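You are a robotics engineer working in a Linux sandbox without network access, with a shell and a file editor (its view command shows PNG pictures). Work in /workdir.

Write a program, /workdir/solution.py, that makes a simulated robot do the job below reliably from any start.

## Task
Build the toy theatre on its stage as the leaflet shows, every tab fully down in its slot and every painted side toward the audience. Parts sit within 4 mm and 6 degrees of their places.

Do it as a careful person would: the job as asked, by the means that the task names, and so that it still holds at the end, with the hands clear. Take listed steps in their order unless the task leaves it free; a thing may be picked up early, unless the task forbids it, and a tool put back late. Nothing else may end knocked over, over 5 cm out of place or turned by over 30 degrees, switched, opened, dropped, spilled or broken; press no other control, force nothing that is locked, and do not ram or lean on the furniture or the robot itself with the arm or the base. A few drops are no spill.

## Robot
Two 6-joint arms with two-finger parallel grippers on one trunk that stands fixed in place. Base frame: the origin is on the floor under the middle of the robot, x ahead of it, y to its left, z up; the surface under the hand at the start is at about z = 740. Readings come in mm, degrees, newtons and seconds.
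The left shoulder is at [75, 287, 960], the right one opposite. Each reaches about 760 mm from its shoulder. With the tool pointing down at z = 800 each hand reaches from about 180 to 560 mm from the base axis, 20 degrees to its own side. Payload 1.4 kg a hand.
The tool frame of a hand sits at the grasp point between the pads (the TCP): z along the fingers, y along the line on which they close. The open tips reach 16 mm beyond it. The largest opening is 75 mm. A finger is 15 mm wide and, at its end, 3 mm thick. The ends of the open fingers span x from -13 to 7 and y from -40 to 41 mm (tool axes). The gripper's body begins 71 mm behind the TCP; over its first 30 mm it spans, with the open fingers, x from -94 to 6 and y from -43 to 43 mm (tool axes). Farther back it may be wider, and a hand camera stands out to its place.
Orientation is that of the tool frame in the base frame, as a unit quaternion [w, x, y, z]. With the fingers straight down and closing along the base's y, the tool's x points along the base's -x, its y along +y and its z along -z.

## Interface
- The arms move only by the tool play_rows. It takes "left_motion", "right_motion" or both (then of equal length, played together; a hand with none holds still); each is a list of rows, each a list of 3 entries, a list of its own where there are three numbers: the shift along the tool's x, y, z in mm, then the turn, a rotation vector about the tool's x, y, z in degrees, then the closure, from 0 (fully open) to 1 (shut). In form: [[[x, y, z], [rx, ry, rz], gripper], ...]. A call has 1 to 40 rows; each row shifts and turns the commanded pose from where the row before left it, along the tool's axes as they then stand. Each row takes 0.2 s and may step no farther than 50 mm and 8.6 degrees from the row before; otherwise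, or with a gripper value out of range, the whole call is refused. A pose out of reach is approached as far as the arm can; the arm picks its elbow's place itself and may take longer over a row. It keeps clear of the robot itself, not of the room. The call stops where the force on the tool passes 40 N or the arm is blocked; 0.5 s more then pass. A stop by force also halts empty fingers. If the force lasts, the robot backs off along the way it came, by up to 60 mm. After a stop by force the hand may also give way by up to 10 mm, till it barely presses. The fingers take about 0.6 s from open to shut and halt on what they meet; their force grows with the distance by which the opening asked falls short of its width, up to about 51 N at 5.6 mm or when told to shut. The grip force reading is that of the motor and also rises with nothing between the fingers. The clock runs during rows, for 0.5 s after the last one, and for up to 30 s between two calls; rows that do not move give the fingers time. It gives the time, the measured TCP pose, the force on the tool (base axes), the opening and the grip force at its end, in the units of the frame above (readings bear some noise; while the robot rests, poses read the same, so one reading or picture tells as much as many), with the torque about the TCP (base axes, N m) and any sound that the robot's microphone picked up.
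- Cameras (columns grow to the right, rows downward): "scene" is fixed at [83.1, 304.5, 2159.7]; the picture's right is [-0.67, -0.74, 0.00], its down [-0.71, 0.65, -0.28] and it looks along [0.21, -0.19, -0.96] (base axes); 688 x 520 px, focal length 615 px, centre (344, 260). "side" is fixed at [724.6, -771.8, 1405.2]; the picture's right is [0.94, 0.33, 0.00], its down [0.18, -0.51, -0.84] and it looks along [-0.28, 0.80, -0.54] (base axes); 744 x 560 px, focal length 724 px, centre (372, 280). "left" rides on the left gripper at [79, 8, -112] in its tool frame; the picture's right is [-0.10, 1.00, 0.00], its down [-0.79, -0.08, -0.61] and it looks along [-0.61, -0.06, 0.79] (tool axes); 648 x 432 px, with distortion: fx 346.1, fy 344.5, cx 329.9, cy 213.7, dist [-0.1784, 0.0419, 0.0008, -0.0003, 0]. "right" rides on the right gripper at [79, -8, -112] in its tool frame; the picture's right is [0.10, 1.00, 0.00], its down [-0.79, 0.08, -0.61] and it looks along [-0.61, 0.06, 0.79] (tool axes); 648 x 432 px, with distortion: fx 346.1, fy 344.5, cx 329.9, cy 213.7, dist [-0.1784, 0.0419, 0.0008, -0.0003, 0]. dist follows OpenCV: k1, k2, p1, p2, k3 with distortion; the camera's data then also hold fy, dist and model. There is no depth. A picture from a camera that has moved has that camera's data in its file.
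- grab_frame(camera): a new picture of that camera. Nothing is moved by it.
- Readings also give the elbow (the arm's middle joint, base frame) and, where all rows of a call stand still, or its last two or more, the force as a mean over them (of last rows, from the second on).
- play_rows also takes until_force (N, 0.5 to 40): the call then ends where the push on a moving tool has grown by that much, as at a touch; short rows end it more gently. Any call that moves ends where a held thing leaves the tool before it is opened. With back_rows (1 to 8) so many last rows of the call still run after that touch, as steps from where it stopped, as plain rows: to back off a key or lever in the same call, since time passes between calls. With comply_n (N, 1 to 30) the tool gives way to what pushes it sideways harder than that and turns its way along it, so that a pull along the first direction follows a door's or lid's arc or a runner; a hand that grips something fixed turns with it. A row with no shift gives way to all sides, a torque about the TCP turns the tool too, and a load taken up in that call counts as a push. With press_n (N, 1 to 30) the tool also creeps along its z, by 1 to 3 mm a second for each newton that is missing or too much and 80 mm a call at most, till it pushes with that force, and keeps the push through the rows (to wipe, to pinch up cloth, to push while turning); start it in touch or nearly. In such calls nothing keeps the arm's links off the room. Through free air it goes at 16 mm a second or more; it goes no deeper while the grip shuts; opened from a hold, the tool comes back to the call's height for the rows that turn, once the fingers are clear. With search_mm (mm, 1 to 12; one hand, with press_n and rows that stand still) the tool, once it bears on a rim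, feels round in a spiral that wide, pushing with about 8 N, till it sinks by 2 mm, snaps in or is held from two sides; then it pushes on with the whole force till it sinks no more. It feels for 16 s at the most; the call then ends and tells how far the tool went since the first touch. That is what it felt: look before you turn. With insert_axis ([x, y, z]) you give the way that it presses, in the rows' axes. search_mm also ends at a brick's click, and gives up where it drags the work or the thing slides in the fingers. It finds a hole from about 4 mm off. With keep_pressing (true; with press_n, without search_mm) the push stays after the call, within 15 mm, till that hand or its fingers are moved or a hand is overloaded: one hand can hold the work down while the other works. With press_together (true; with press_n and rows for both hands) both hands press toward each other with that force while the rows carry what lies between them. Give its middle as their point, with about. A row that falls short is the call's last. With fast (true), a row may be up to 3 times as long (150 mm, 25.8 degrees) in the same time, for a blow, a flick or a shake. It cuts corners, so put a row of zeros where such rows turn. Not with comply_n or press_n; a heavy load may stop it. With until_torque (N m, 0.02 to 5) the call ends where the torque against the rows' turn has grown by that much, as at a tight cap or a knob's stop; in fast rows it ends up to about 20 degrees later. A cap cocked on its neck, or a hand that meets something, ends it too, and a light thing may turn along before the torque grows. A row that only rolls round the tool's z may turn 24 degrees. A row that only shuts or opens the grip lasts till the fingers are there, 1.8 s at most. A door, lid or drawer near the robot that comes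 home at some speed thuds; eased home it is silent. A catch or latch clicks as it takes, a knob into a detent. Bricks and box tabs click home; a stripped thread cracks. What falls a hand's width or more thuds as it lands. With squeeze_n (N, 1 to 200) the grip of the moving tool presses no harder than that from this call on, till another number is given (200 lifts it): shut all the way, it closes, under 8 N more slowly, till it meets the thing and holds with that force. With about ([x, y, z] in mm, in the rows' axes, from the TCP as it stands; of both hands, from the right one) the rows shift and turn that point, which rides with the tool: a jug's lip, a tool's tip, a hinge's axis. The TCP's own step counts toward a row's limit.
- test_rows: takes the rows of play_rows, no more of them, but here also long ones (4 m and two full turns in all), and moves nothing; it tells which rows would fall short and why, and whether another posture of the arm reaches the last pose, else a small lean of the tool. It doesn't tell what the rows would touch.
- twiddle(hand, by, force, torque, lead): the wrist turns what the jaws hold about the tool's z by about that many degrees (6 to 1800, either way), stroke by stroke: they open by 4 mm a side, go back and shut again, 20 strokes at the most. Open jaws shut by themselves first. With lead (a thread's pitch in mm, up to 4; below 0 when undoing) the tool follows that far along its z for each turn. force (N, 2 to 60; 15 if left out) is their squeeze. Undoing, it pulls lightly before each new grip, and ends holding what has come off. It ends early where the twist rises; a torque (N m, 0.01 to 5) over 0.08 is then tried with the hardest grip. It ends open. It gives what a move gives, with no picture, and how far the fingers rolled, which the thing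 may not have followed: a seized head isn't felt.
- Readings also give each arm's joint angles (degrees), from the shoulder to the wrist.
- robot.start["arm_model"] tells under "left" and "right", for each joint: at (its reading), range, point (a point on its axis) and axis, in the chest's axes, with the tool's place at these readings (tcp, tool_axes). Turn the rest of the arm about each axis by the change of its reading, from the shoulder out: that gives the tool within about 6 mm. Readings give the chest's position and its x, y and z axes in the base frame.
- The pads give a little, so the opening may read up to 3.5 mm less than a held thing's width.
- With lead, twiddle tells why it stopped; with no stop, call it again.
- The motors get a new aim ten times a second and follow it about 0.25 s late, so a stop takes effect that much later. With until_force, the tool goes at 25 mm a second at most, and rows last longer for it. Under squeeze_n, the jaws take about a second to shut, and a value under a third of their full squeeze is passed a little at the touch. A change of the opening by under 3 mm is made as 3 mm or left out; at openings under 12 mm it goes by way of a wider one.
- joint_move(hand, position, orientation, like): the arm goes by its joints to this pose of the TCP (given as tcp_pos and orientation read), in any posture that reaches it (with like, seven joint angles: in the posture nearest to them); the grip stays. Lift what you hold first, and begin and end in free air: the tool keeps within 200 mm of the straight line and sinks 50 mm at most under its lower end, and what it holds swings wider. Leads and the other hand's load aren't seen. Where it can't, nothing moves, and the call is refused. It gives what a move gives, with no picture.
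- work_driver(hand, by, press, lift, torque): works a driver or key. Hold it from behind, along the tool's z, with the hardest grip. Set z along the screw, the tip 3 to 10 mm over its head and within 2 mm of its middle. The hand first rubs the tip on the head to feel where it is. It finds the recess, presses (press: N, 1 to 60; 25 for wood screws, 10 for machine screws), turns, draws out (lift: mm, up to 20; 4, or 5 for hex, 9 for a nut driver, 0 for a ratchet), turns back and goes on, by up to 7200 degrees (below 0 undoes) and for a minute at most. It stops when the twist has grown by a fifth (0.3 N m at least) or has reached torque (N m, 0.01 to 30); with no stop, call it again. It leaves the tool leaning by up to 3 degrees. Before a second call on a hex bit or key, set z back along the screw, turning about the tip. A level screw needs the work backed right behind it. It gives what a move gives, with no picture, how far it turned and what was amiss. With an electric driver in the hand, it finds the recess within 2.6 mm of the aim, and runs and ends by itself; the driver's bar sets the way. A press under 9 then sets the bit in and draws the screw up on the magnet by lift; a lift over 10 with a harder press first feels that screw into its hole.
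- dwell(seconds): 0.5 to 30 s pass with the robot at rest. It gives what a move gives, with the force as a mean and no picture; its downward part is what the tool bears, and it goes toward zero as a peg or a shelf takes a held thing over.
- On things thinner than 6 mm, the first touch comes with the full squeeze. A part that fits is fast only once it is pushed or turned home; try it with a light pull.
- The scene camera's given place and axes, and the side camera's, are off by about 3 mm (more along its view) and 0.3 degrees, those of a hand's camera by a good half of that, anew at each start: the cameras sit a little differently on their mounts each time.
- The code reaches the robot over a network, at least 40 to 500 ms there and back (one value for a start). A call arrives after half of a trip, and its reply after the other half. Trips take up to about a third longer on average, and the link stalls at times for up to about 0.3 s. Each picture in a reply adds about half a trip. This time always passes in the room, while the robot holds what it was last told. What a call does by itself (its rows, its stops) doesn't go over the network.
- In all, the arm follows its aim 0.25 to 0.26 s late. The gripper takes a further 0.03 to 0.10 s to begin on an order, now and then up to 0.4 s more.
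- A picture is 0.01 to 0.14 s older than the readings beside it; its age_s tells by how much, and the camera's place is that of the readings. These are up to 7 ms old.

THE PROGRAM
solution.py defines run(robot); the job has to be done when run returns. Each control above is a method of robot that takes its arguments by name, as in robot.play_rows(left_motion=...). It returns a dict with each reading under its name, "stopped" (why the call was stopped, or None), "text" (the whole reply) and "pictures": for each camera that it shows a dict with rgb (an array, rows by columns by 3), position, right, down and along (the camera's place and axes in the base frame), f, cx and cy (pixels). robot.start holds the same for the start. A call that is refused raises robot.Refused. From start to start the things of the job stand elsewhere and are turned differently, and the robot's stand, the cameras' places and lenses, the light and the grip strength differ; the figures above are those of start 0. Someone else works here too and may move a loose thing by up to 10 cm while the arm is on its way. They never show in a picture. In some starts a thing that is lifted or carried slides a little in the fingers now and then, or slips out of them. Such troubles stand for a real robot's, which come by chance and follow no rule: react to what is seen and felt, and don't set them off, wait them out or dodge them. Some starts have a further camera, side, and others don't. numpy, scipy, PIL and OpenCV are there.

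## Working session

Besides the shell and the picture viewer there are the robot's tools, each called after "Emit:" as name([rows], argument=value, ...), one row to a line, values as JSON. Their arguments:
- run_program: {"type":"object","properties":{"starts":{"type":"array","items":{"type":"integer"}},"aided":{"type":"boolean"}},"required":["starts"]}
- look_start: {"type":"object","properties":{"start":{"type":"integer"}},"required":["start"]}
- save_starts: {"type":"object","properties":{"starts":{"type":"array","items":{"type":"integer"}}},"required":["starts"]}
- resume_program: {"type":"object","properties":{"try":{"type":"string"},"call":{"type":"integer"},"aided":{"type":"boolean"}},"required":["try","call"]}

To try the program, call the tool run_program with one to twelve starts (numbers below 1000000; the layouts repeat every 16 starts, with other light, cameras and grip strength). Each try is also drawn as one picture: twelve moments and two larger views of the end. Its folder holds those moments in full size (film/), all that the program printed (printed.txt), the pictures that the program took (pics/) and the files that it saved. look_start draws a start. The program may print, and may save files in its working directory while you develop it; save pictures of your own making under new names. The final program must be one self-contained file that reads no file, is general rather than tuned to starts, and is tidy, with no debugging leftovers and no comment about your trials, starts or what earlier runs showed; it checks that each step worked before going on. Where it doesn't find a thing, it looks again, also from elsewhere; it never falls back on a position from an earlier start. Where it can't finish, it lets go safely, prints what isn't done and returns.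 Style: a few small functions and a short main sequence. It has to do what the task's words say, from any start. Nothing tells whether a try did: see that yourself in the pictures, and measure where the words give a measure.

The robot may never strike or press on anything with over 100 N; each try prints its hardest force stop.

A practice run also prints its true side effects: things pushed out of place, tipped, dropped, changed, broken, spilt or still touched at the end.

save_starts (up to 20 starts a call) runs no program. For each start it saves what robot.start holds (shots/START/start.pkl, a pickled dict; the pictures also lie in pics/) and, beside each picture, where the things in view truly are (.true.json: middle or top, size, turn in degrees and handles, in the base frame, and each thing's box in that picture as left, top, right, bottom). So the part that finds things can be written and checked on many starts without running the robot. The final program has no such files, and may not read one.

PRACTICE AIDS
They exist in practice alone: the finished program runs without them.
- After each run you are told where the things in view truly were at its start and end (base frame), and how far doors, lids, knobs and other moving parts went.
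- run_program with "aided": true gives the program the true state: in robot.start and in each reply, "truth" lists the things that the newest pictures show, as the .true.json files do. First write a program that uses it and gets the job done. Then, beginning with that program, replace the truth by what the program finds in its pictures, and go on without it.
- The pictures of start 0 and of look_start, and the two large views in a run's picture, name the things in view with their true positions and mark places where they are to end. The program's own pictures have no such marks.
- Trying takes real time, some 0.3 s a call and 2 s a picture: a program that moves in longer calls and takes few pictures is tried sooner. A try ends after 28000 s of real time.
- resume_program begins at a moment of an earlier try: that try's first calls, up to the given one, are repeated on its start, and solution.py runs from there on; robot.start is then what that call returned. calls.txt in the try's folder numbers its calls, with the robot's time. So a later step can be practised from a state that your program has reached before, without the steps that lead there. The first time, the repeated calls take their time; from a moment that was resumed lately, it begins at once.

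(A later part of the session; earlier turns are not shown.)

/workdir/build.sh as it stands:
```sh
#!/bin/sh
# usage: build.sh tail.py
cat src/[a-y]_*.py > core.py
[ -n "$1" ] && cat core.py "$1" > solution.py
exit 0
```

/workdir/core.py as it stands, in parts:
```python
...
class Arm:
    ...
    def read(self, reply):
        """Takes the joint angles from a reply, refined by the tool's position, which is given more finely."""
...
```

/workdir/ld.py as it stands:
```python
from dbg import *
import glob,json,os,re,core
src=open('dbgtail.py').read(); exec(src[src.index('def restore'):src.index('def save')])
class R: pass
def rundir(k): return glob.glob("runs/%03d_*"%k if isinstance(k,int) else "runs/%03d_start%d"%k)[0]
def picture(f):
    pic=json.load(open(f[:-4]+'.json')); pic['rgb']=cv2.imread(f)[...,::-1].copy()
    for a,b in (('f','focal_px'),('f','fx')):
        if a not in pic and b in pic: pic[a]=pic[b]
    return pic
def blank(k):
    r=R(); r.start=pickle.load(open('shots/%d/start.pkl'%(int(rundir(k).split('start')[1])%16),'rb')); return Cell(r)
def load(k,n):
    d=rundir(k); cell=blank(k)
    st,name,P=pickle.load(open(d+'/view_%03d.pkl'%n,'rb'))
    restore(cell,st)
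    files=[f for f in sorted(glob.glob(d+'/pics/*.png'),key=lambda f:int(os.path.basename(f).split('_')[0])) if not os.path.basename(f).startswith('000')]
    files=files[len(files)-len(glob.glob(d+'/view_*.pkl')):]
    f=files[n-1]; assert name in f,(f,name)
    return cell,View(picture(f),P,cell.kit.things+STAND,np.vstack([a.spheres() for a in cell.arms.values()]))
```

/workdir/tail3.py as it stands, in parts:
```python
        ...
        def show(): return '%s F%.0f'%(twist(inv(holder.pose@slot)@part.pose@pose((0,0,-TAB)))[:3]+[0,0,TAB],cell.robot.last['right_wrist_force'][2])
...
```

```bash
cd /workdir; ls runs | tail -14; ls runs/044_start184 | grep -v view_ | head -50; cat ends039.py | head -40; cat facing.py; diff -r src src_ctx13a && echo same
```

```text
042_start135
043_start135
044_start184
044_start186
044_start189
044_start190
044_start191
044_start192
044_start193
044_start194
044_start195
044_start196
044_start197
044_start199
calls.txt
film.png
log.txt
printed.txt
solution.py
st_040_cal.pkl
st_046_pull_crest.pkl
st_077_pull_wave.pkl
st_113_bridge.pkl
st_145_gondola.pkl
st_176_wave.pkl
st_205_pull_wave.pkl
st_253_harlequin.pkl
st_285_lady.pkl
st_314_clown.pkl
st_340_doctor.pkl
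st_378_pink_house.pkl
st_413_orange_house.pkl
st_439_backdrop.pkl
st_470_left_curtain.pkl
st_522_right_curtain.pkl
st_547_left_column.pkl
st_578_right_column.pkl
st_602_review.pkl
st_611_setbeam.pkl
st_616_beam.pkl
st_651_crest.pkl
st_677_push_left_rack.pkl
st_677_push_stage.pkl
st_707_push_right_rack.pkl
st_731_review.pkl
st_739_straighten.pkl
st_762_end.pkl
import numpy as np
names='bridge gondola wave harl lady clown doctor orange pink backdrop Lcur Rcur crest Lcol Rcol'.split()
nom=np.array([(58,0,800),(30,0,786),(2,0,776),(-26,54,796),(-26,18,796),(-26,-18,799),(-26,-54,797),(58,84,827),(58,-84,827),(86,0,834),(-54,92,827),(-54,-92,827),(-82,0,939),(-82,116,834),(-82,-116,834)],float)
D={155:((439,112,-90),"497 112 800 469 111 786 441 111 776 413 166 796 413 130 796 413 94 799 412 57 797 497 196 827 500 28 827 525 111 834 385 204 827 385 21 827 357 111 939 357 228 834 356 -4 834"),
157:((431,18,-91),"489 17 800 461 17 786 433 18 776 405 73 796 405 36 796 405 0 799 404 -36 797 490 101 827 487 -66 827 517 17 834 378 111 827 375 -73 827 349 20 939 351 136 834 347 -96 834"),
158:((386,22,-89),"443 23 800 416 22 786 388 22 776 359 76 796 360 39 796 360 3 799 360 -33 797 443 106 827 445 -61 827 474 23 834 330 113 827 333 -70 827 304 21 939 302 137 834 305 -95 834"),
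159:((377,71,-89),"435 71 800 407 70 786 379 70 776 350 124 796 350 88 796 351 52 799 352 15 797 433 156 827 433 -12 827 463 72 834 322 162 827 325 -22 827 295 69 939 293 185 834 297 -47 834"),
160:((458,39,-91),"516 38 800 488 37 786 460 38 776 433 93 796 432 57 796 432 21 799 431 -16 797 517 121 827 515 -47 827 546 38 834 405 131 827 406 -52 827 376 40 939 378 156 834 374 -76 834"),
162:((490,-4,-90),"548 -4 800 520 -4 786 492 -5 776 464 50 796 464 14 796 464 -22 799 464 -59 797 545 80 827 551 -88 827 576 -4 834 436 88 827 436 -95 827 408 -3 939 408 112 834 408 -120 834"),
163:((392,112,-89),"450 113 800 422 112 786 394 113 776 365 166 796 365 129 796 366 94 799 366 58 797 449 197 827 454 29 827 478 113 834 337 204 827 339 20 827 310 112 939 309 227 834 311 -5 834"),
165:((446,-85,-90),"504 -85 800 476 -85 786 448 -85 776 420 -31 796 420 -68 796 420 -103 799 420 -139 797 506 -1 827 507 -169 827 532 -85 834 392 7 827 392 -176 827 364 -83 939 364 32 834 364 -200 834"),
167:((452,153,-90),"510 153 800 482 152 786 454 152 776 426 207 796 426 170 796 426 134 799 426 98 797 509 237 827 510 69 827 538 153 834 397 244 827 398 61 827 370 151 939 369 268 834 371 36 834"),
168:((452,133,-90),"510 133 800 482 132 786 454 133 776 426 187 796 426 151 796 426 115 799 426 78 797 510 216 827 510 49 827 538 132 834 398 225 827 398 41 827 370 132 939 370 249 834 369 17 834"),
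170:((491,49,-88),"549 51 800 521 49 786 492 49 776 463 103 796 464 66 796 465 30 799 466 -6 797 546 135 827 551 -33 827 579 52 834 432 140 827 443 -44 827 409 47 939 405 163 834 412 -69 834"),
172:((499,107,-86),"556 110 800 529 108 786 500 107 776 469 158 796 471 123 796 474 86 799 476 50 797 551 194 827 566 27 827 584 112 834 439 195 827 451 12 827 416 101 939 409 217 834 425 -15 834")}
for k,((x,y,a),s) in D.items():
    P=np.array(s.split(),float).reshape(-1,3); best=None
    for t in np.arange(-.5,.51,.05):
        r=np.radians(a+90+t); R=np.array([[np.cos(r),-np.sin(r)],[np.sin(r),np.cos(r)]])
        e=np.c_[(P[:,:2]-(x,y))@R-nom[:,:2],P[:,2]-nom[:,2]]; n=np.linalg.norm(e,axis=1)
        if best is None or (n**2).sum()<best[0]: best=((n**2).sum(),n,e)
    _,n,e=best; o=np.argsort(-n)[:3]
    print(k,'max dz',abs(e[:,2]).max(),' '.join('%s %.1f'%(names[i],n[i]) for i in o))
from ld import *
import re,sys
for d in sorted(glob.glob('runs/%s_*'%sys.argv[1])):
    k=(int(d[5:8]),int(d.split('start')[1])); m=re.findall(r'fit v(\d+) crest',open(d+'/log.txt').read())
    if m:
        cell,v=load(k,int(m[0])); cell.anchor(v,cell.kit.stage); print(k[1],'%.2f'%swags(v,cell.kit.beam.pose),end=' | ')
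same
```

```bash
cd /workdir; python3 - <<'E'
s=open('ends039.py').read()
head=s[:s.index('D={')]; tail=s[s.index('for k,'):]
open('ends.py','w').write(head+'def show(D):\n'+''.join('  '+l+'\n' for l in tail.splitlines()))
from ends import show
show({184:((456,132,-90),"514 132 800 487 131 786 458 131 776 430 186 796 431 150 796 430 113 799 430 77 797 515 216 827 514 47 827 545 131 834 403 224 827 399 40 827 375 131 939 375 248 834 374 16 834"),
186:((488,54,-90),"546 54 800 518 53 786 489 54 776 462 108 796 462 72 796 461 36 799 461 0 797 546 138 827 545 -30 827 574 54 834 430 146 827 433 -38 827 406 54 939 406 170 834 406 -61 834"),
189:((431,18,-91),"489 17 800 461 17 786 433 18 776 405 73 796 405 36 796 404 0 799 404 -36 797 490 102 827 487 -66 827 517 17 834 378 112 827 375 -72 827 349 20 939 350 136 834 347 -96 834"),
190:((386,22,-89),"444 23 800 416 22 786 388 22 776 359 76 796 359 39 796 360 3 799 361 -33 797 439 107 827 445 -61 827 472 23 834 330 113 827 333 -70 827 304 21 939 302 137 834 305 -95 834"),
191:((377,71,-89),"435 71 800 407 70 786 379 71 776 350 124 796 351 87 796 352 51 799 352 16 797 433 155 827 437 -13 827 463 72 834 321 161 827 325 -23 827 295 69 939 293 185 834 297 -47 834"),
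192:((454,38,-89),"512 39 800 484 38 786 456 38 776 428 92 796 428 55 796 429 19 799 429 -17 797 511 123 827 513 -46 827 543 40 834 399 130 827 401 -54 827 373 38 939 371 153 834 374 -79 834"),
193:((388,21,-92),"446 20 800 418 20 786 390 21 776 363 76 796 362 39 796 361 3 799 360 -33 797 451 103 827 447 -64 827 474 19 834 336 115 827 334 -70 827 306 23 939 309 139 834 302 -93 834"),
194:((458,-7,-91),"516 -7 800 488 -8 786 460 -8 776 433 48 796 432 11 796 431 -25 799 431 -61 797 518 76 827 514 -92 827 544 -8 834 406 87 827 402 -97 827 376 -5 939 378 111 834 374 -121 834"),
195:((392,112,-89),"450 113 800 422 112 786 394 112 776 365 166 796 365 130 796 366 94 799 366 57 797 449 197 827 450 29 827 478 113 834 337 204 827 339 20 827 310 111 939 309 227 834 311 -5 834"),
196:((388,46,-91),"446 44 800 418 44 786 390 46 776 363 101 796 362 64 796 362 28 799 361 -8 797 448 128 827 446 -40 827 474 43 834 336 139 827 332 -45 827 307 49 939 309 164 834 303 -68 834"),
197:((446,-85,-90),"504 -85 800 476 -85 786 448 -86 776 420 -31 796 420 -68 796 420 -104 799 420 -140 797 504 -1 827 504 -169 827 530 -85 834 392 7 827 392 -176 827 365 -84 939 364 31 834 364 -201 834"),
199:((453,153,-90),"511 153 800 483 152 786 454 152 776 427 207 796 427 171 796 426 134 799 427 98 797 510 237 827 511 69 827 539 153 834 399 245 827 399 61 827 371 152 939 371 269 834 371 37 834")})
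E
for d in runs/044_*; do echo $d; awk '/== review/{n++} n==2' $d/log.txt | grep -E "post|fit|look|press|overhang" | sed -E 's/^ +//; s/fit v[0-9]+ //' | awk '/^post/{printf "%s ",$2; next} /overhang/{printf "oh%s ",$2; next} {match($0,/mv\[.*\]/); s=substr($0,RSTART+3,RLENGTH-4); split(s,a," "); if (a[3]>2.5||a[4]>2.2||a[4]<-2.2) printf "[%s] ",$0}'; echo; done
```

```text
184 max dz 0.0 backdrop 3.1 Rcur 2.5 crest 1.7
186 max dz 0.0 Lcur 4.0 wave 1.0 doctor 1.0
189 max dz 0.0 Lcur 1.2 Rcur 1.2 Lcol 1.1
190 max dz 0.0 orange 3.6 Rcur 1.0 Rcol 1.0
191 max dz 0.0 clown 1.6 gondola 1.6 lady 1.5
192 max dz 0.0 backdrop 3.2 crest 1.4 clown 1.1
193 max dz 0.0 pink 3.3 orange 2.9 Rcur 2.4
194 max dz 0.0 bridge 1.2 wave 1.0 Lcur 0.9
195 max dz 0.0 pink 0.9 doctor 0.9 lady 0.9
196 max dz 0.0 pink 2.2 crest 1.4 gondola 1.3
197 max dz 0.0 backdrop 2.0 crest 1.4 doctor 1.0
199 max dz 0.0 wave 1.4 clown 1.4 gondola 1.1
runs/044_start184
0.62 0.58 oh-9.0 oh4.0 
runs/044_start186
0.59 0.67 oh-9.0 oh-1.0 
runs/044_start189
0.53 0.57 [bridge n39 0.75 mv[ 0.2 -1.1  2.1 -2.8 -1.3 -0.4]] [pink hou n105 0.76 mv[ 0.2 -0.8  0.1 -2.6 -1.7  0.1]] oh-0.5 
runs/044_start190
0.47 0.58 oh-0.5 
runs/044_start191
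0.45 0.56 [bridge n78 0.75 mv[ 0.2 -0.   0.3  3.1  0.9 -0.8]] [right co n51 0.77 mv[-0.2 -1.1  3.2  0.2 -1.  -0.1]] oh7.5 oh7.5 oh-0.5 
runs/044_start192
0.61 0.53 oh4.0 
runs/044_start193
0.46 0.57 [orange h n107 0.79 mv[ 0.4 -0.8  3.2 -2.5  1.  -2.7]] oh-8.0 oh0.0 
runs/044_start194
0.61 0.54 oh-7.0 oh7.0 oh-0.5 
runs/044_start195
0.55 0.58 [right cu n102 0.84 mv[ 0.3  1.2  3.1  0.7  0.2 -2.4]] [right co n151 0.78 mv[ 0.5 -0.9  2.6 -0.4 -0.4 -0.2]] oh-7.5 oh-0.5 
runs/044_start196
0.46 0.56 [orange h n106 0.83 mv[-0.3  0.3  2.9 -2.2 -3.2 -2.9]] [right cu n33 0.89 mv[-0.2 -0.7  2.9  0.4 -2.4 -0. ]] oh-0.5 
runs/044_start197
0.43 0.58 [lady n47 0.66 mv[-0.5  1.2  2.   2.3 -2.3  0.3]] oh-5.0 
runs/044_start199
0.63 0.54 [lady n113 0.72 mv[-0.2  2.6  0.3  3.  -0.9  0.6]] oh-1.0 
```

View /workdir/runs/044_start184/film.png

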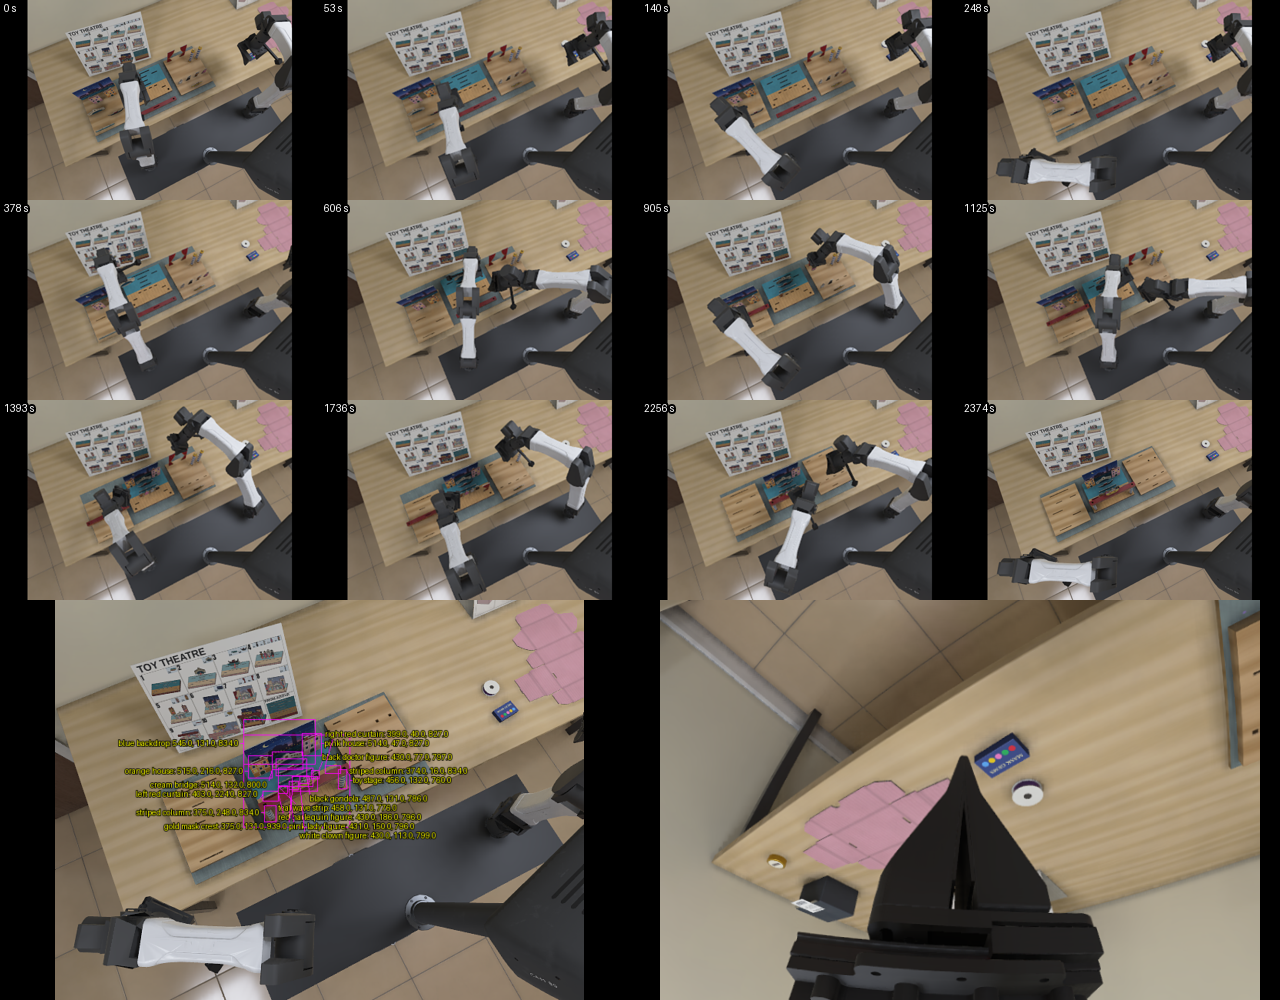

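```bash
cd /workdir; cat src/a_geo.py src/c_vision.py src/d_kin.py
```

```text
"""Builds the toy theatre. Lengths are in mm, angles in degrees, poses are 4 x 4 matrices."""
import contextlib
import itertools

import cv2
import numpy as np
from numpy.linalg import inv, norm
from scipy.optimize import least_squares
from scipy.sparse.csgraph import dijkstra
from scipy.spatial.distance import cdist
from scipy.spatial.transform import Rotation


class Trouble(Exception):
    """A step did not work."""


# ---------------------------------------------------------------- geometry

def pose(shift=(0, 0, 0), turn=(0, 0, 0)):
    T = np.eye(4)
    T[:3, :3] = cv2.Rodrigues(np.radians(np.array(turn, float)))[0]
    T[:3, 3] = shift
    return T


def twist(T):
    return np.r_[T[:3, 3], Rotation.from_matrix(T[:3, :3]).as_rotvec(degrees=True)]


def apply(T, points):
    return np.asarray(points, float) @ T[:3, :3].T + T[:3, 3]


def unit(v):
    return v / (norm(v, axis=-1, keepdims=True) + 1e-12)


def raised(T, height):
    return pose((0, 0, height)) @ T


def levelled(T, z):
    """The pose at this height, tipped till the axis of it that is nearly vertical is so."""
    tip = np.degrees(np.cross(T[:3, :3] @ np.rint(T[2, :3]), (0, 0, 1)))
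    return pose((T[0, 3], T[1, 3], z), tip) @ pose(-T[:3, 3]) @ T


def pose_grid(spans, steps):
    """All poses whose six coordinates lie within +-spans, a step apart."""
    axes = [np.arange(-int(span / step), int(span / step) + 1) * step for span, step in zip(spans, steps)]
    x = np.stack(np.meshgrid(*axes), -1).reshape(-1, 6)
    grid = np.tile(np.eye(4), (len(x), 1, 1))
    grid[:, :3, :3] = Rotation.from_rotvec(x[:, 3:], degrees=True).as_matrix()
    grid[:, :3, 3] = x[:, :3]
    return grid


def turn_x(a):
    return pose(turn=(a, 0, 0))


def turn_y(a):
    return pose(turn=(0, a, 0))


def turn_z(a):
    return pose(turn=(0, 0, a))


# ---------------------------------------------------------------- seeing

HIDDEN = -1


def camera_pose(picture):
    u, _, v = np.linalg.svd(np.array([picture["right"], picture["down"], picture["along"]]).T)
    T = pose(picture["position"])
    T[:3, :3] = u @ v
    return T


def clip_near(corners, near=15.0):
    kept = []
    for a, b in zip(np.roll(corners, 1, 0), corners):
        if (a[2] < near) != (b[2] < near):
            kept.append(a + (b - a) * (near - a[2]) / (b[2] - a[2]))
        if b[2] >= near:
            kept.append(b)
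    return np.array(kept)


class View:
    """An undistorted picture, with the pose of its camera and the robot (as spheres) at that moment."""

    def __init__(self, picture, camera, things, spheres):
        self.pose, self.things, self.spheres = camera, things, spheres
        rgb, self.f = picture["rgb"], picture["f"]
        lens = np.array(picture.get("dist", np.zeros(5)), float)
        self.size = (np.array(rgb.shape[1::-1]) * (1.3 if lens.any() else 1)).astype(int)
        self.centre = self.size / 2
        given = np.array([[self.f, 0, picture["cx"]], [0, picture.get("fy", self.f), picture["cy"]], [0, 0, 1]])
        plain = np.array([[self.f, 0, self.centre[0]], [0, self.f, self.centre[1]], [0, 0, 1]])
        u, v = cv2.initUndistortRectifyMap(given, lens, None, plain, tuple(self.size), cv2.CV_32FC1)
        self.image = cv2.remap(rgb.astype(np.float32), u, v, cv2.INTER_CUBIC, borderMode=cv2.BORDER_REPLICATE)
        self.outside = (u < 2) | (v < 2) | (u > rgb.shape[1] - 3) | (v > rgb.shape[0] - 3)

    def project(self, local):
        return local[..., :2] / np.maximum(local[..., 2:], 1) * self.f + self.centre

    def lookup(self, table, pixels):
        u, v = np.moveaxis(np.clip(np.rint(pixels), 0, self.size - 1).astype(int), -1, 0)
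        return table[v, u]

    def colours(self, points):
        """Red, green and blue at these points of the base frame."""
        return np.moveaxis(self.lookup(self.image, self.project(apply(inv(self.pose), points))), -1, 0).clip(0) + 8

    def robot_nearness(self):
        """1 / depth of the robot in each pixel."""
        nearness = np.zeros(self.outside.shape, np.float32)
        local = apply(inv(self.pose), self.spheres[:, :3])
        for i in np.argsort(-local[:, 2]):
            radius, (u, v) = max(self.spheres[i, 3], 5), self.project(local[i])
            if local[i, 2] > max(radius, 30) and abs(u) + abs(v) < 4000:
                cv2.circle(nearness, (int(u), int(v)), int(self.f * radius / local[i, 2]), 1 / (local[i, 2] - 4), -1)
        return nearness

    def render(self):
        """Which face of which thing each pixel should show."""
        nearness = self.robot_nearness()
        labels = np.where(nearness > 0, HIDDEN, 0).astype(np.int16)
        for index, thing in enumerate(self.things):
            T = inv(self.pose) @ thing.pose
            for corners, normal, group in thing.faces:
                corners, normal = apply(T, corners), T[:3, :3] @ normal
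                if normal @ corners[0] < -1e-6 and corners[:, 2].max() > 15:
                    self.draw(corners, normal / (normal @ corners[0]), 10 * index + group + 1, labels, nearness)
        labels[self.outside] = HIDDEN
        labels[[0, -1]] = labels[:, [0, -1]] = HIDDEN
        return labels

    def draw(self, corners, plane, label, labels, nearness):
        pixels = self.project(corners if corners[:, 2].min() > 15 else clip_near(corners))
        low, high = np.clip([pixels.min(0), pixels.max(0) + 2], 0, self.size).astype(int)
        if (high > low).all():
            window = np.s_[low[1]:high[1], low[0]:high[0]]
            inside = cv2.fillPoly(np.zeros((high - low)[::-1], np.uint8), [((pixels - low) * 16).astype(np.int32)], 1, shift=4)
            u, v = [(np.arange(low[i], high[i]) - self.centre[i]) / self.f * plane[i] for i in (0, 1)]
            near = np.clip(u + v[:, None] + plane[2], 1 / corners[:, 2].max(), 1 / max(corners[:, 2].min(), 15))
            front = (inside > 0) & (near.astype(np.float32) > nearness[window])
            labels[window][front], nearness[window][front] = label, near[front]

    def outward(self, T, samples):
        """Pixels of edge samples, and the directions in the picture that lead out of their faces."""
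        pixels, ahead, inner = [self.project(apply(T, samples[:, :3] + 0.2 * step))
                                for step in (0, samples[:, 3:6], samples[:, 6:9])]
        normals = unit(ahead - pixels) @ [[0, 1], [-1, 0]]
        return pixels, normals * np.sign(((pixels - inner) * normals).sum(1))[:, None]

    def edges(self, body):
        """The clear edge samples of a body and of what stands on it, in its frame, each with a weight."""
        labels, found = self.render(), []
        for index, thing in enumerate(self.things):
            if body in (thing, thing.parent):
                T = inv(self.pose) @ thing.pose
                pixels, normals = self.outward(T, thing.samples)
                a, b, c, d = [self.lookup(labels, pixels + k * normals) for k in (-2.2, -1.0, 1.4, 2.6)]
                clear = (b == 10 * index + thing.samples[:, 9] + 1) & (a == b) & (b != c) & (c == d) & (c != HIDDEN)
                samples = thing.samples[clear & (apply(T, thing.samples[:, :3])[:, 2] > 30)]
                S = pose() if thing is body else thing.place
                points = apply(S, samples[:, :3])
                weights = np.ones(len(points)) if thing is body else 0.3 / (1 + np.abs(points[:, 2]) / 15) ** 2
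                found.append(np.c_[points, samples[:, 3:6] @ S[:3, :3].T, samples[:, 6:9] @ S[:3, :3].T, samples[:, 9], weights])
        return np.vstack(found)

    def measure(self, T, samples, reach):
        """Where the picture has an edge near each sample: pixels, normals, and whether there is one."""
        pixels, normals = self.outward(T, samples)
        across = np.arange(-reach - 1.5, reach + 1.6, 0.5)
        spots = pixels[:, None] + across[:, None] * normals[:, None]
        along = (normals @ [[0, 1], [-1, 0]])[:, None]
        profile = sum(cv2.remap(self.image, (spots + k * along).astype(np.float32), None, cv2.INTER_CUBIC) for k in (-1, 0, 1)) / 3
        step, offsets = profile[:, 3:] - profile[:, :-3], (across[3:] + across[:-3]) / 2
        strength = np.where(samples[:, 9:10] == Body.SLOT, step.sum(2) / 1.73, norm(step, axis=2))
        best = np.clip((strength * np.exp(-0.5 * (offsets / reach) ** 2)).argmax(1), 1, len(offsets) - 2)
        a, b, c = [strength[np.arange(len(best)), best + k] for k in (-1, 0, 1)]
        offset = offsets[best] + 0.5 * np.clip(0.5 * (a - c) / np.minimum(a - 2 * b + c, -1e-3), -1, 1)
        return pixels + offset[:, None] * normals, normals, b > 4 + 0.06 * profile.mean((1, 2))

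    def scores(self, body, grid, blur):
        """How well the body's edges lie on those of the picture after each of a grid of moves."""
        samples = self.edges(body)
        samples = samples[::len(samples) // 400 + 1]
        image = cv2.GaussianBlur(np.log(np.maximum(self.image, 0) + 25), (0, 0), 0.8)
        du, dv = cv2.Sobel(image, -1, 1, 0, scale=1 / 8), cv2.Sobel(image, -1, 0, 1, scale=1 / 8)
        uu, uv, vv = [(a * b).sum(2) for a, b in ((du, du), (du, dv), (dv, dv))]
        usable = ~self.outside & (self.robot_nearness() < 1 / 150)
        T = inv(self.pose) @ body.pose
        normals = self.outward(T, samples)[1]
        sectors = np.rint(np.arctan2(normals[:, 1], normals[:, 0]) / (np.pi / 8)).astype(int) % 8
        moves, scores = (T @ grid).astype(np.float32), np.zeros(len(grid))
        for sector in np.unique(sectors):
            c, s = np.cos(sector * np.pi / 4), np.sin(sector * np.pi / 4)
            response = np.maximum(float(c) * (uu - vv) + float(2 * s) * uv, 0) / (uu + vv + 0.0015)
            response = cv2.GaussianBlur(response ** 2, (0, 0), blur)
            response = (response - cv2.blur(response, (21, 21))) * usable
            for sample in samples[sectors == sector]:
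                local = moves[:, :3, :3] @ sample[:3].astype(np.float32) + moves[:, :3, 3]
                scores += self.lookup(response, self.project(local)) * np.sqrt(sample[10])
        return scores


def search(views, body, grid, blur=1.2, count=3):
    """Some distinct places, each a move of the grid away, where the body fits the views; the best comes first."""
    grid = body.pivot @ grid @ inv(body.pivot)
    scores, corners, found = sum(view.scores(body, grid, blur) for view in views), grid[:, :3] @ np.r_[body.low, 1], []
    for _ in range(count):
        found.append(body.place @ grid[scores.argmax()])
        scores[norm(corners - corners[scores.argmax()], axis=1) < 2.5] = -np.inf
    return found


class Fit:
    """Moves a body till its edges lie on those in the views; spread says how far it may go about its pivot."""

    def __init__(self, views, body, spread):
        start = body.place @ body.pivot
        for reaches in ((5, 3.5), (2.5, 2, 2)):
            edges = [(view, view.edges(body)) for view in views]
            for reach in reaches:
                seen = [(view, samples, *view.measure(inv(view.pose) @ body.pose, samples, reach))
                        for view, samples in edges if len(samples)]
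                for _ in range(4):
                    self.step(body, seen, reach / 5, twist(inv(start) @ body.place @ body.pivot), np.array(spread, float))
        self.place = body.place

    def step(self, body, seen, tolerance, off, spread):
        H, g = np.diag(spread ** -2), off / spread ** 2
        self.count, total = 0, 1e-6
        for view, samples, pixels, normals, found in seen:
            T, points = inv(view.pose) @ body.pose @ body.pivot, apply(inv(body.pivot), samples[:, :3])
            local = apply(T, points)
            misses = ((view.project(local) - pixels) * normals).sum(1)
            pull = np.c_[normals, -(normals * local[:, :2]).sum(1) / local[:, 2]] * (view.f / local[:, 2:]) @ T[:3, :3]
            J = np.c_[pull, np.radians(np.cross(points, pull))]
            weights = found * samples[:, 10] / (tolerance ** 2 + misses ** 2) / 4
            H, g = H + J.T * weights @ J, g + J.T @ (weights * misses)
            self.count += samples[found & (np.abs(misses) < 0.8), 10].sum()
            total += samples[:, 10].sum()
        move = -np.linalg.solve(H, g)
        body.place = body.place @ body.pivot @ pose(move[:3], move[3:]) @ inv(body.pivot)
        self.share, self.merit = self.count / total, 0.7 * self.count - 0.4 * total


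def find(views, body, spread, searches, needed, enough=1.0):
    """Fits a body to the views from its believed place, then from ever wider searches till enough of its edges agree."""
    before, best = body.place, None
    for grid in [None] + searches:
        body.place = before
        for body.place in [before] if grid is None else search(views, body, grid):
            fit = Fit(views, body, spread)
            fit.merit += sum(view.scores(body, pose()[None], 0.6)[0] for view in views) + 4 * (grid is None)
            best = fit if best is None or fit.merit > best.merit else best
        if best.count > needed and best.share > (enough if grid is None else enough - 0.15):
            break
    if best.count < needed or best.share < 0.5:
        body.place = before
        raise Trouble(f"the {body.name} is not seen where it should be")
    body.place = best.place
    return best


# ---------------------------------------------------------------- the arms' geometry

JOINTS = [0, 1, 3, 4, 5, 6]
UPPER_ARM, FOREARM, WRIST, HAND = 264.0, (-60.0, 0, 245.0), 74.0, (44.0, 0, 166.3)
OPENING = 75.0
DOWN = turn_y(180)


def links(q, side):
    """Frames of the shoulder, elbow, the three wrist joints and the tool; side is 1 (left) or -1."""
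    shoulder = pose((60, 300 * side, 960), (0, 0, -side * q[0])) @ pose((20, 0, 0), (0, q[1], 0))
    elbow = shoulder @ pose((0, 0, UPPER_ARM), (0, q[2], 0))
    pitch = elbow @ pose(FOREARM, (0, q[3], 0))
    yaw = pitch @ pose((0, 0, WRIST), (side * (90 - q[4]), 0, 0))
    return shoulder, elbow, pitch, yaw, yaw @ turn_z(-side * q[5]) @ pose(HAND)


def joints(T, side):
    """Joint angles for a tool pose, and the reach in mm that is left over."""
    R = T[:3, :3]
    wrist = T[:3, 3] - R @ HAND - (60, 300 * side, 960)
    heading = np.arctan2(wrist[1], wrist[0])
    c, s = np.cos(heading), np.sin(heading)
    R = np.array([[c, s, 0], [-s, c, 0], [0, 0, 1]]) @ R
    pitch = np.arctan2(R[0, 2], R[2, 2]) % (2 * np.pi)
    c, s = np.cos(pitch), np.sin(pitch)
    roll = np.arctan2(s * R[2, 1] - c * R[0, 1], c * R[0, 0] - s * R[2, 0])
    out, up = np.hypot(wrist[0], wrist[1]) - 20 - WRIST * s, wrist[2] - WRIST * c
    span, forearm = np.hypot(out, up), np.hypot(FOREARM[0], FOREARM[2])
    bend = np.arccos(min(1, max(-1, (span ** 2 - UPPER_ARM ** 2 - forearm ** 2) / (2 * UPPER_ARM * forearm))))
    shoulder = np.arctan2(out, up) - np.arctan2(forearm * np.sin(bend), UPPER_ARM + forearm * np.cos(bend))
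    elbow = bend + np.arctan2(-FOREARM[0], FOREARM[2])
    q = [-side * heading, shoulder, elbow, pitch - shoulder - elbow, np.pi / 2 + side * np.arcsin(R[1, 2]), -side * roll]
    return np.degrees(q), UPPER_ARM + forearm - span


def finger_points():
    """Points on the inner and outer faces of a finger whose pad lies in the plane y = 0."""
    points = []
    for z in (16, 8, 0, -9, -18, -27, -36, -45, -54):
        back = np.interp(-z, (-16, 37, 54), (-5, -55, -92))
        thick = np.interp(-z, (-16, 13, 50), (2.6, 7.6, 24.5))
        for x in np.linspace(7, back, int((7 - back) / 10) + 2):
            points += [(x, y, z, 0) for y in np.linspace(max(0, -z / 16), thick, int(thick / 12) + 2)]
    return np.array(points)


FINGER = finger_points()
HAND_BODY = np.array([(x, y, -74, 13) for x in range(-86, -5, 16) for y in (-30, -15, 0, 15, 30)] + [(-82, 0, -96, 16)]
                     + [(-44, 0, z, 30) for z in range(-105, -181, -25)] + [(x, 0, -122, 8) for x in range(-5, 70, 10)]
                     + [(86, y, -120, 16) for y in (-11, 0, 11)], float)


def moved(T, spheres):
    return np.c_[apply(T, spheres[:, :3]), spheres[:, 3]]


def hand_spheres(opening):
    finger = FINGER + (0, opening / 2, 0, 0)
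    carriages = [(x, y * (opening / 2 + 14), -62, 10) for x in range(-83, 0, 16) for y in (1, -1)]
    return np.vstack([finger, finger * (1, -1, 1, 1), carriages, HAND_BODY])


def limb(start, end):
    return np.c_[np.linspace(start, end, 7), np.full(7, 38)]


def between(these, those):
    """The gap between two sets of spheres."""
    return (cdist(these[:, :3], those[:, :3]) - these[:, 3:] - those[:, 3]).min()


def fold_room(q, side):
    """How far the hand is from coming too near its own upper arm."""
    shoulder, elbow, _, _, tool = links(q, side)
    return between(moved(tool, HAND_BODY), limb(apply(shoulder, (0, 0, -40)), elbow[:3, 3])) - 10


def arm_spheres(q, side, opening):
    """The arm as spheres (x, y, z, radius) in the base frame."""
    shoulder, elbow, pitch, _, tool = links(q, side)
    limbs = limb(apply(shoulder, (0, 0, 70)), elbow[:3, 3]), limb(apply(elbow, (-60, 0, 0)), pitch[:3, 3])
    motor = np.array([(-50, 0, WRIST, 32), (-72, 0, WRIST, 34), (-45, 0, 40, 25)], float)
    return np.vstack([moved(tool, hand_spheres(opening)), moved(pitch, motor), *limbs])
```

```bash
cd /workdir; grep -hE "^[a-z_]+ [a-z ]*:" runs/04[04]_*/log.txt runs/03[5-8]_*/log.txt | sort | uniq -c | sort -rn | head -30; echo; for f in runs/039_*/printed.txt runs/041_*/printed.txt; do echo "$f: $(tr '\n' '|' < $f | cut -c1-250)"; done; grep -l "left the fingers" runs/*/log.txt | tr '\n' ' '
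```

```text
      4 set_part backdrop: a place is out of reach
      4 set_beam beam: the beam cannot be laid on a rack
      3 set_part backdrop: no grip reaches both its place and its goal
      2 set_beam beam: stopped in row 5 (left hand): the held thing left the tool; the commanded pose is now the measured one
      1 straighten backdrop: a place is out of reach
      1 set_part pink house: a place is out of reach
      1 set_part left curtain: the stage is not seen where it should be
      1 set_part left curtain: it does not go into its place
      1 set_part backdrop: stopped in row 7 (left hand): the held thing left the tool; the commanded pose is now the measured one
      1 set_beam beam: the hand does not come to lie over it
      1 push_back stage: the stage is not back in its place
      1 push_back left rack: the left rack is not seen where it should be
      1 pull_near wave: the fingers have missed it
      1 pull_near wave: stopped in row 11 (left hand): the held thing left the tool; the commanded pose is now the measured one
      1 pull_near wave: it has left the fingers

runs/039_start155/printed.txt: set_beam beam: stopped in row 4 (left hand): the held thing left the tool; the commanded pose is now the measured one|The theatre is built.|
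runs/039_start157/printed.txt: The theatre is built.|
runs/039_start158/printed.txt: The theatre is built.|
runs/039_start159/printed.txt: The theatre is built.|
runs/039_start160/printed.txt: The theatre is built.|
runs/039_start162/printed.txt: pull_near wave: the stage cannot be pulled|pull_near wave: the stage cannot be pulled|pull_near wave: the stage cannot be pulled|pull_near wave: the stage cannot be pulled|The theatre is built.|
runs/039_start163/printed.txt: The theatre is built.|
runs/039_start165/printed.txt: The theatre is built.|
runs/039_start167/printed.txt: The theatre is built.|
runs/039_start168/printed.txt: set_beam beam: neither the beam's slot nor its pattern is seen|set_beam beam: neither the beam's slot nor its pattern is seen|set_beam beam: neither the beam's slot nor its pattern is seen|The theatre is built.|
runs/039_start170/printed.txt: The theatre is built.|
runs/039_start172/printed.txt: set_part backdrop: a place is out of reach|The theatre is built.|
runs/041_start161/printed.txt: The theatre is built.|
runs/041_start164/printed.txt: The theatre is built.|
runs/041_start166/printed.txt: The theatre is built.|
runs/041_start169/printed.txt: set_part right column: the right column is not seen where it should be|set_part right column: the right column is not seen where it should be|The theatre is built.|
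runs/041_start176/printed.txt: The theatre is built.|
runs/041_start178/printed.txt: The theatre is built.|
runs/041_start181/printed.txt: The theatre is built.|
runs/041_start183/printed.txt: The theatre is built.|
runs/041_start184/printed.txt: set_beam beam: neither the beam's slot nor its pattern is seen|set_beam beam: neither the beam's slot nor its pattern is seen|set_beam beam: neither the beam's slot nor its pattern is seen|set_beam beam: neither the beam's slot nor its pattern is see
runs/041_start186/printed.txt: The theatre is built.|
runs/041_start187/printed.txt: The theatre is built.|
runs/041_start188/printed.txt: The theatre is built.|
runs/038_start154/log.txt 
```

```bash
cd /workdir; ./build.sh; python3 unused.py; cp core.py solution.py; cp core.py tidy_045.py; python3 -c "import solution"; grep -nE "open\(|pickle|truth|print\(" solution.py; wc -l solution.py
```

```text
140
1810:            print(f"{step.__name__} {things[0].name if things else ''}: {trouble}")
1841:    print("The theatre is built." if built else "Not in place: " + ", ".join(undone or ["backdrop"]))
1841 solution.py
```

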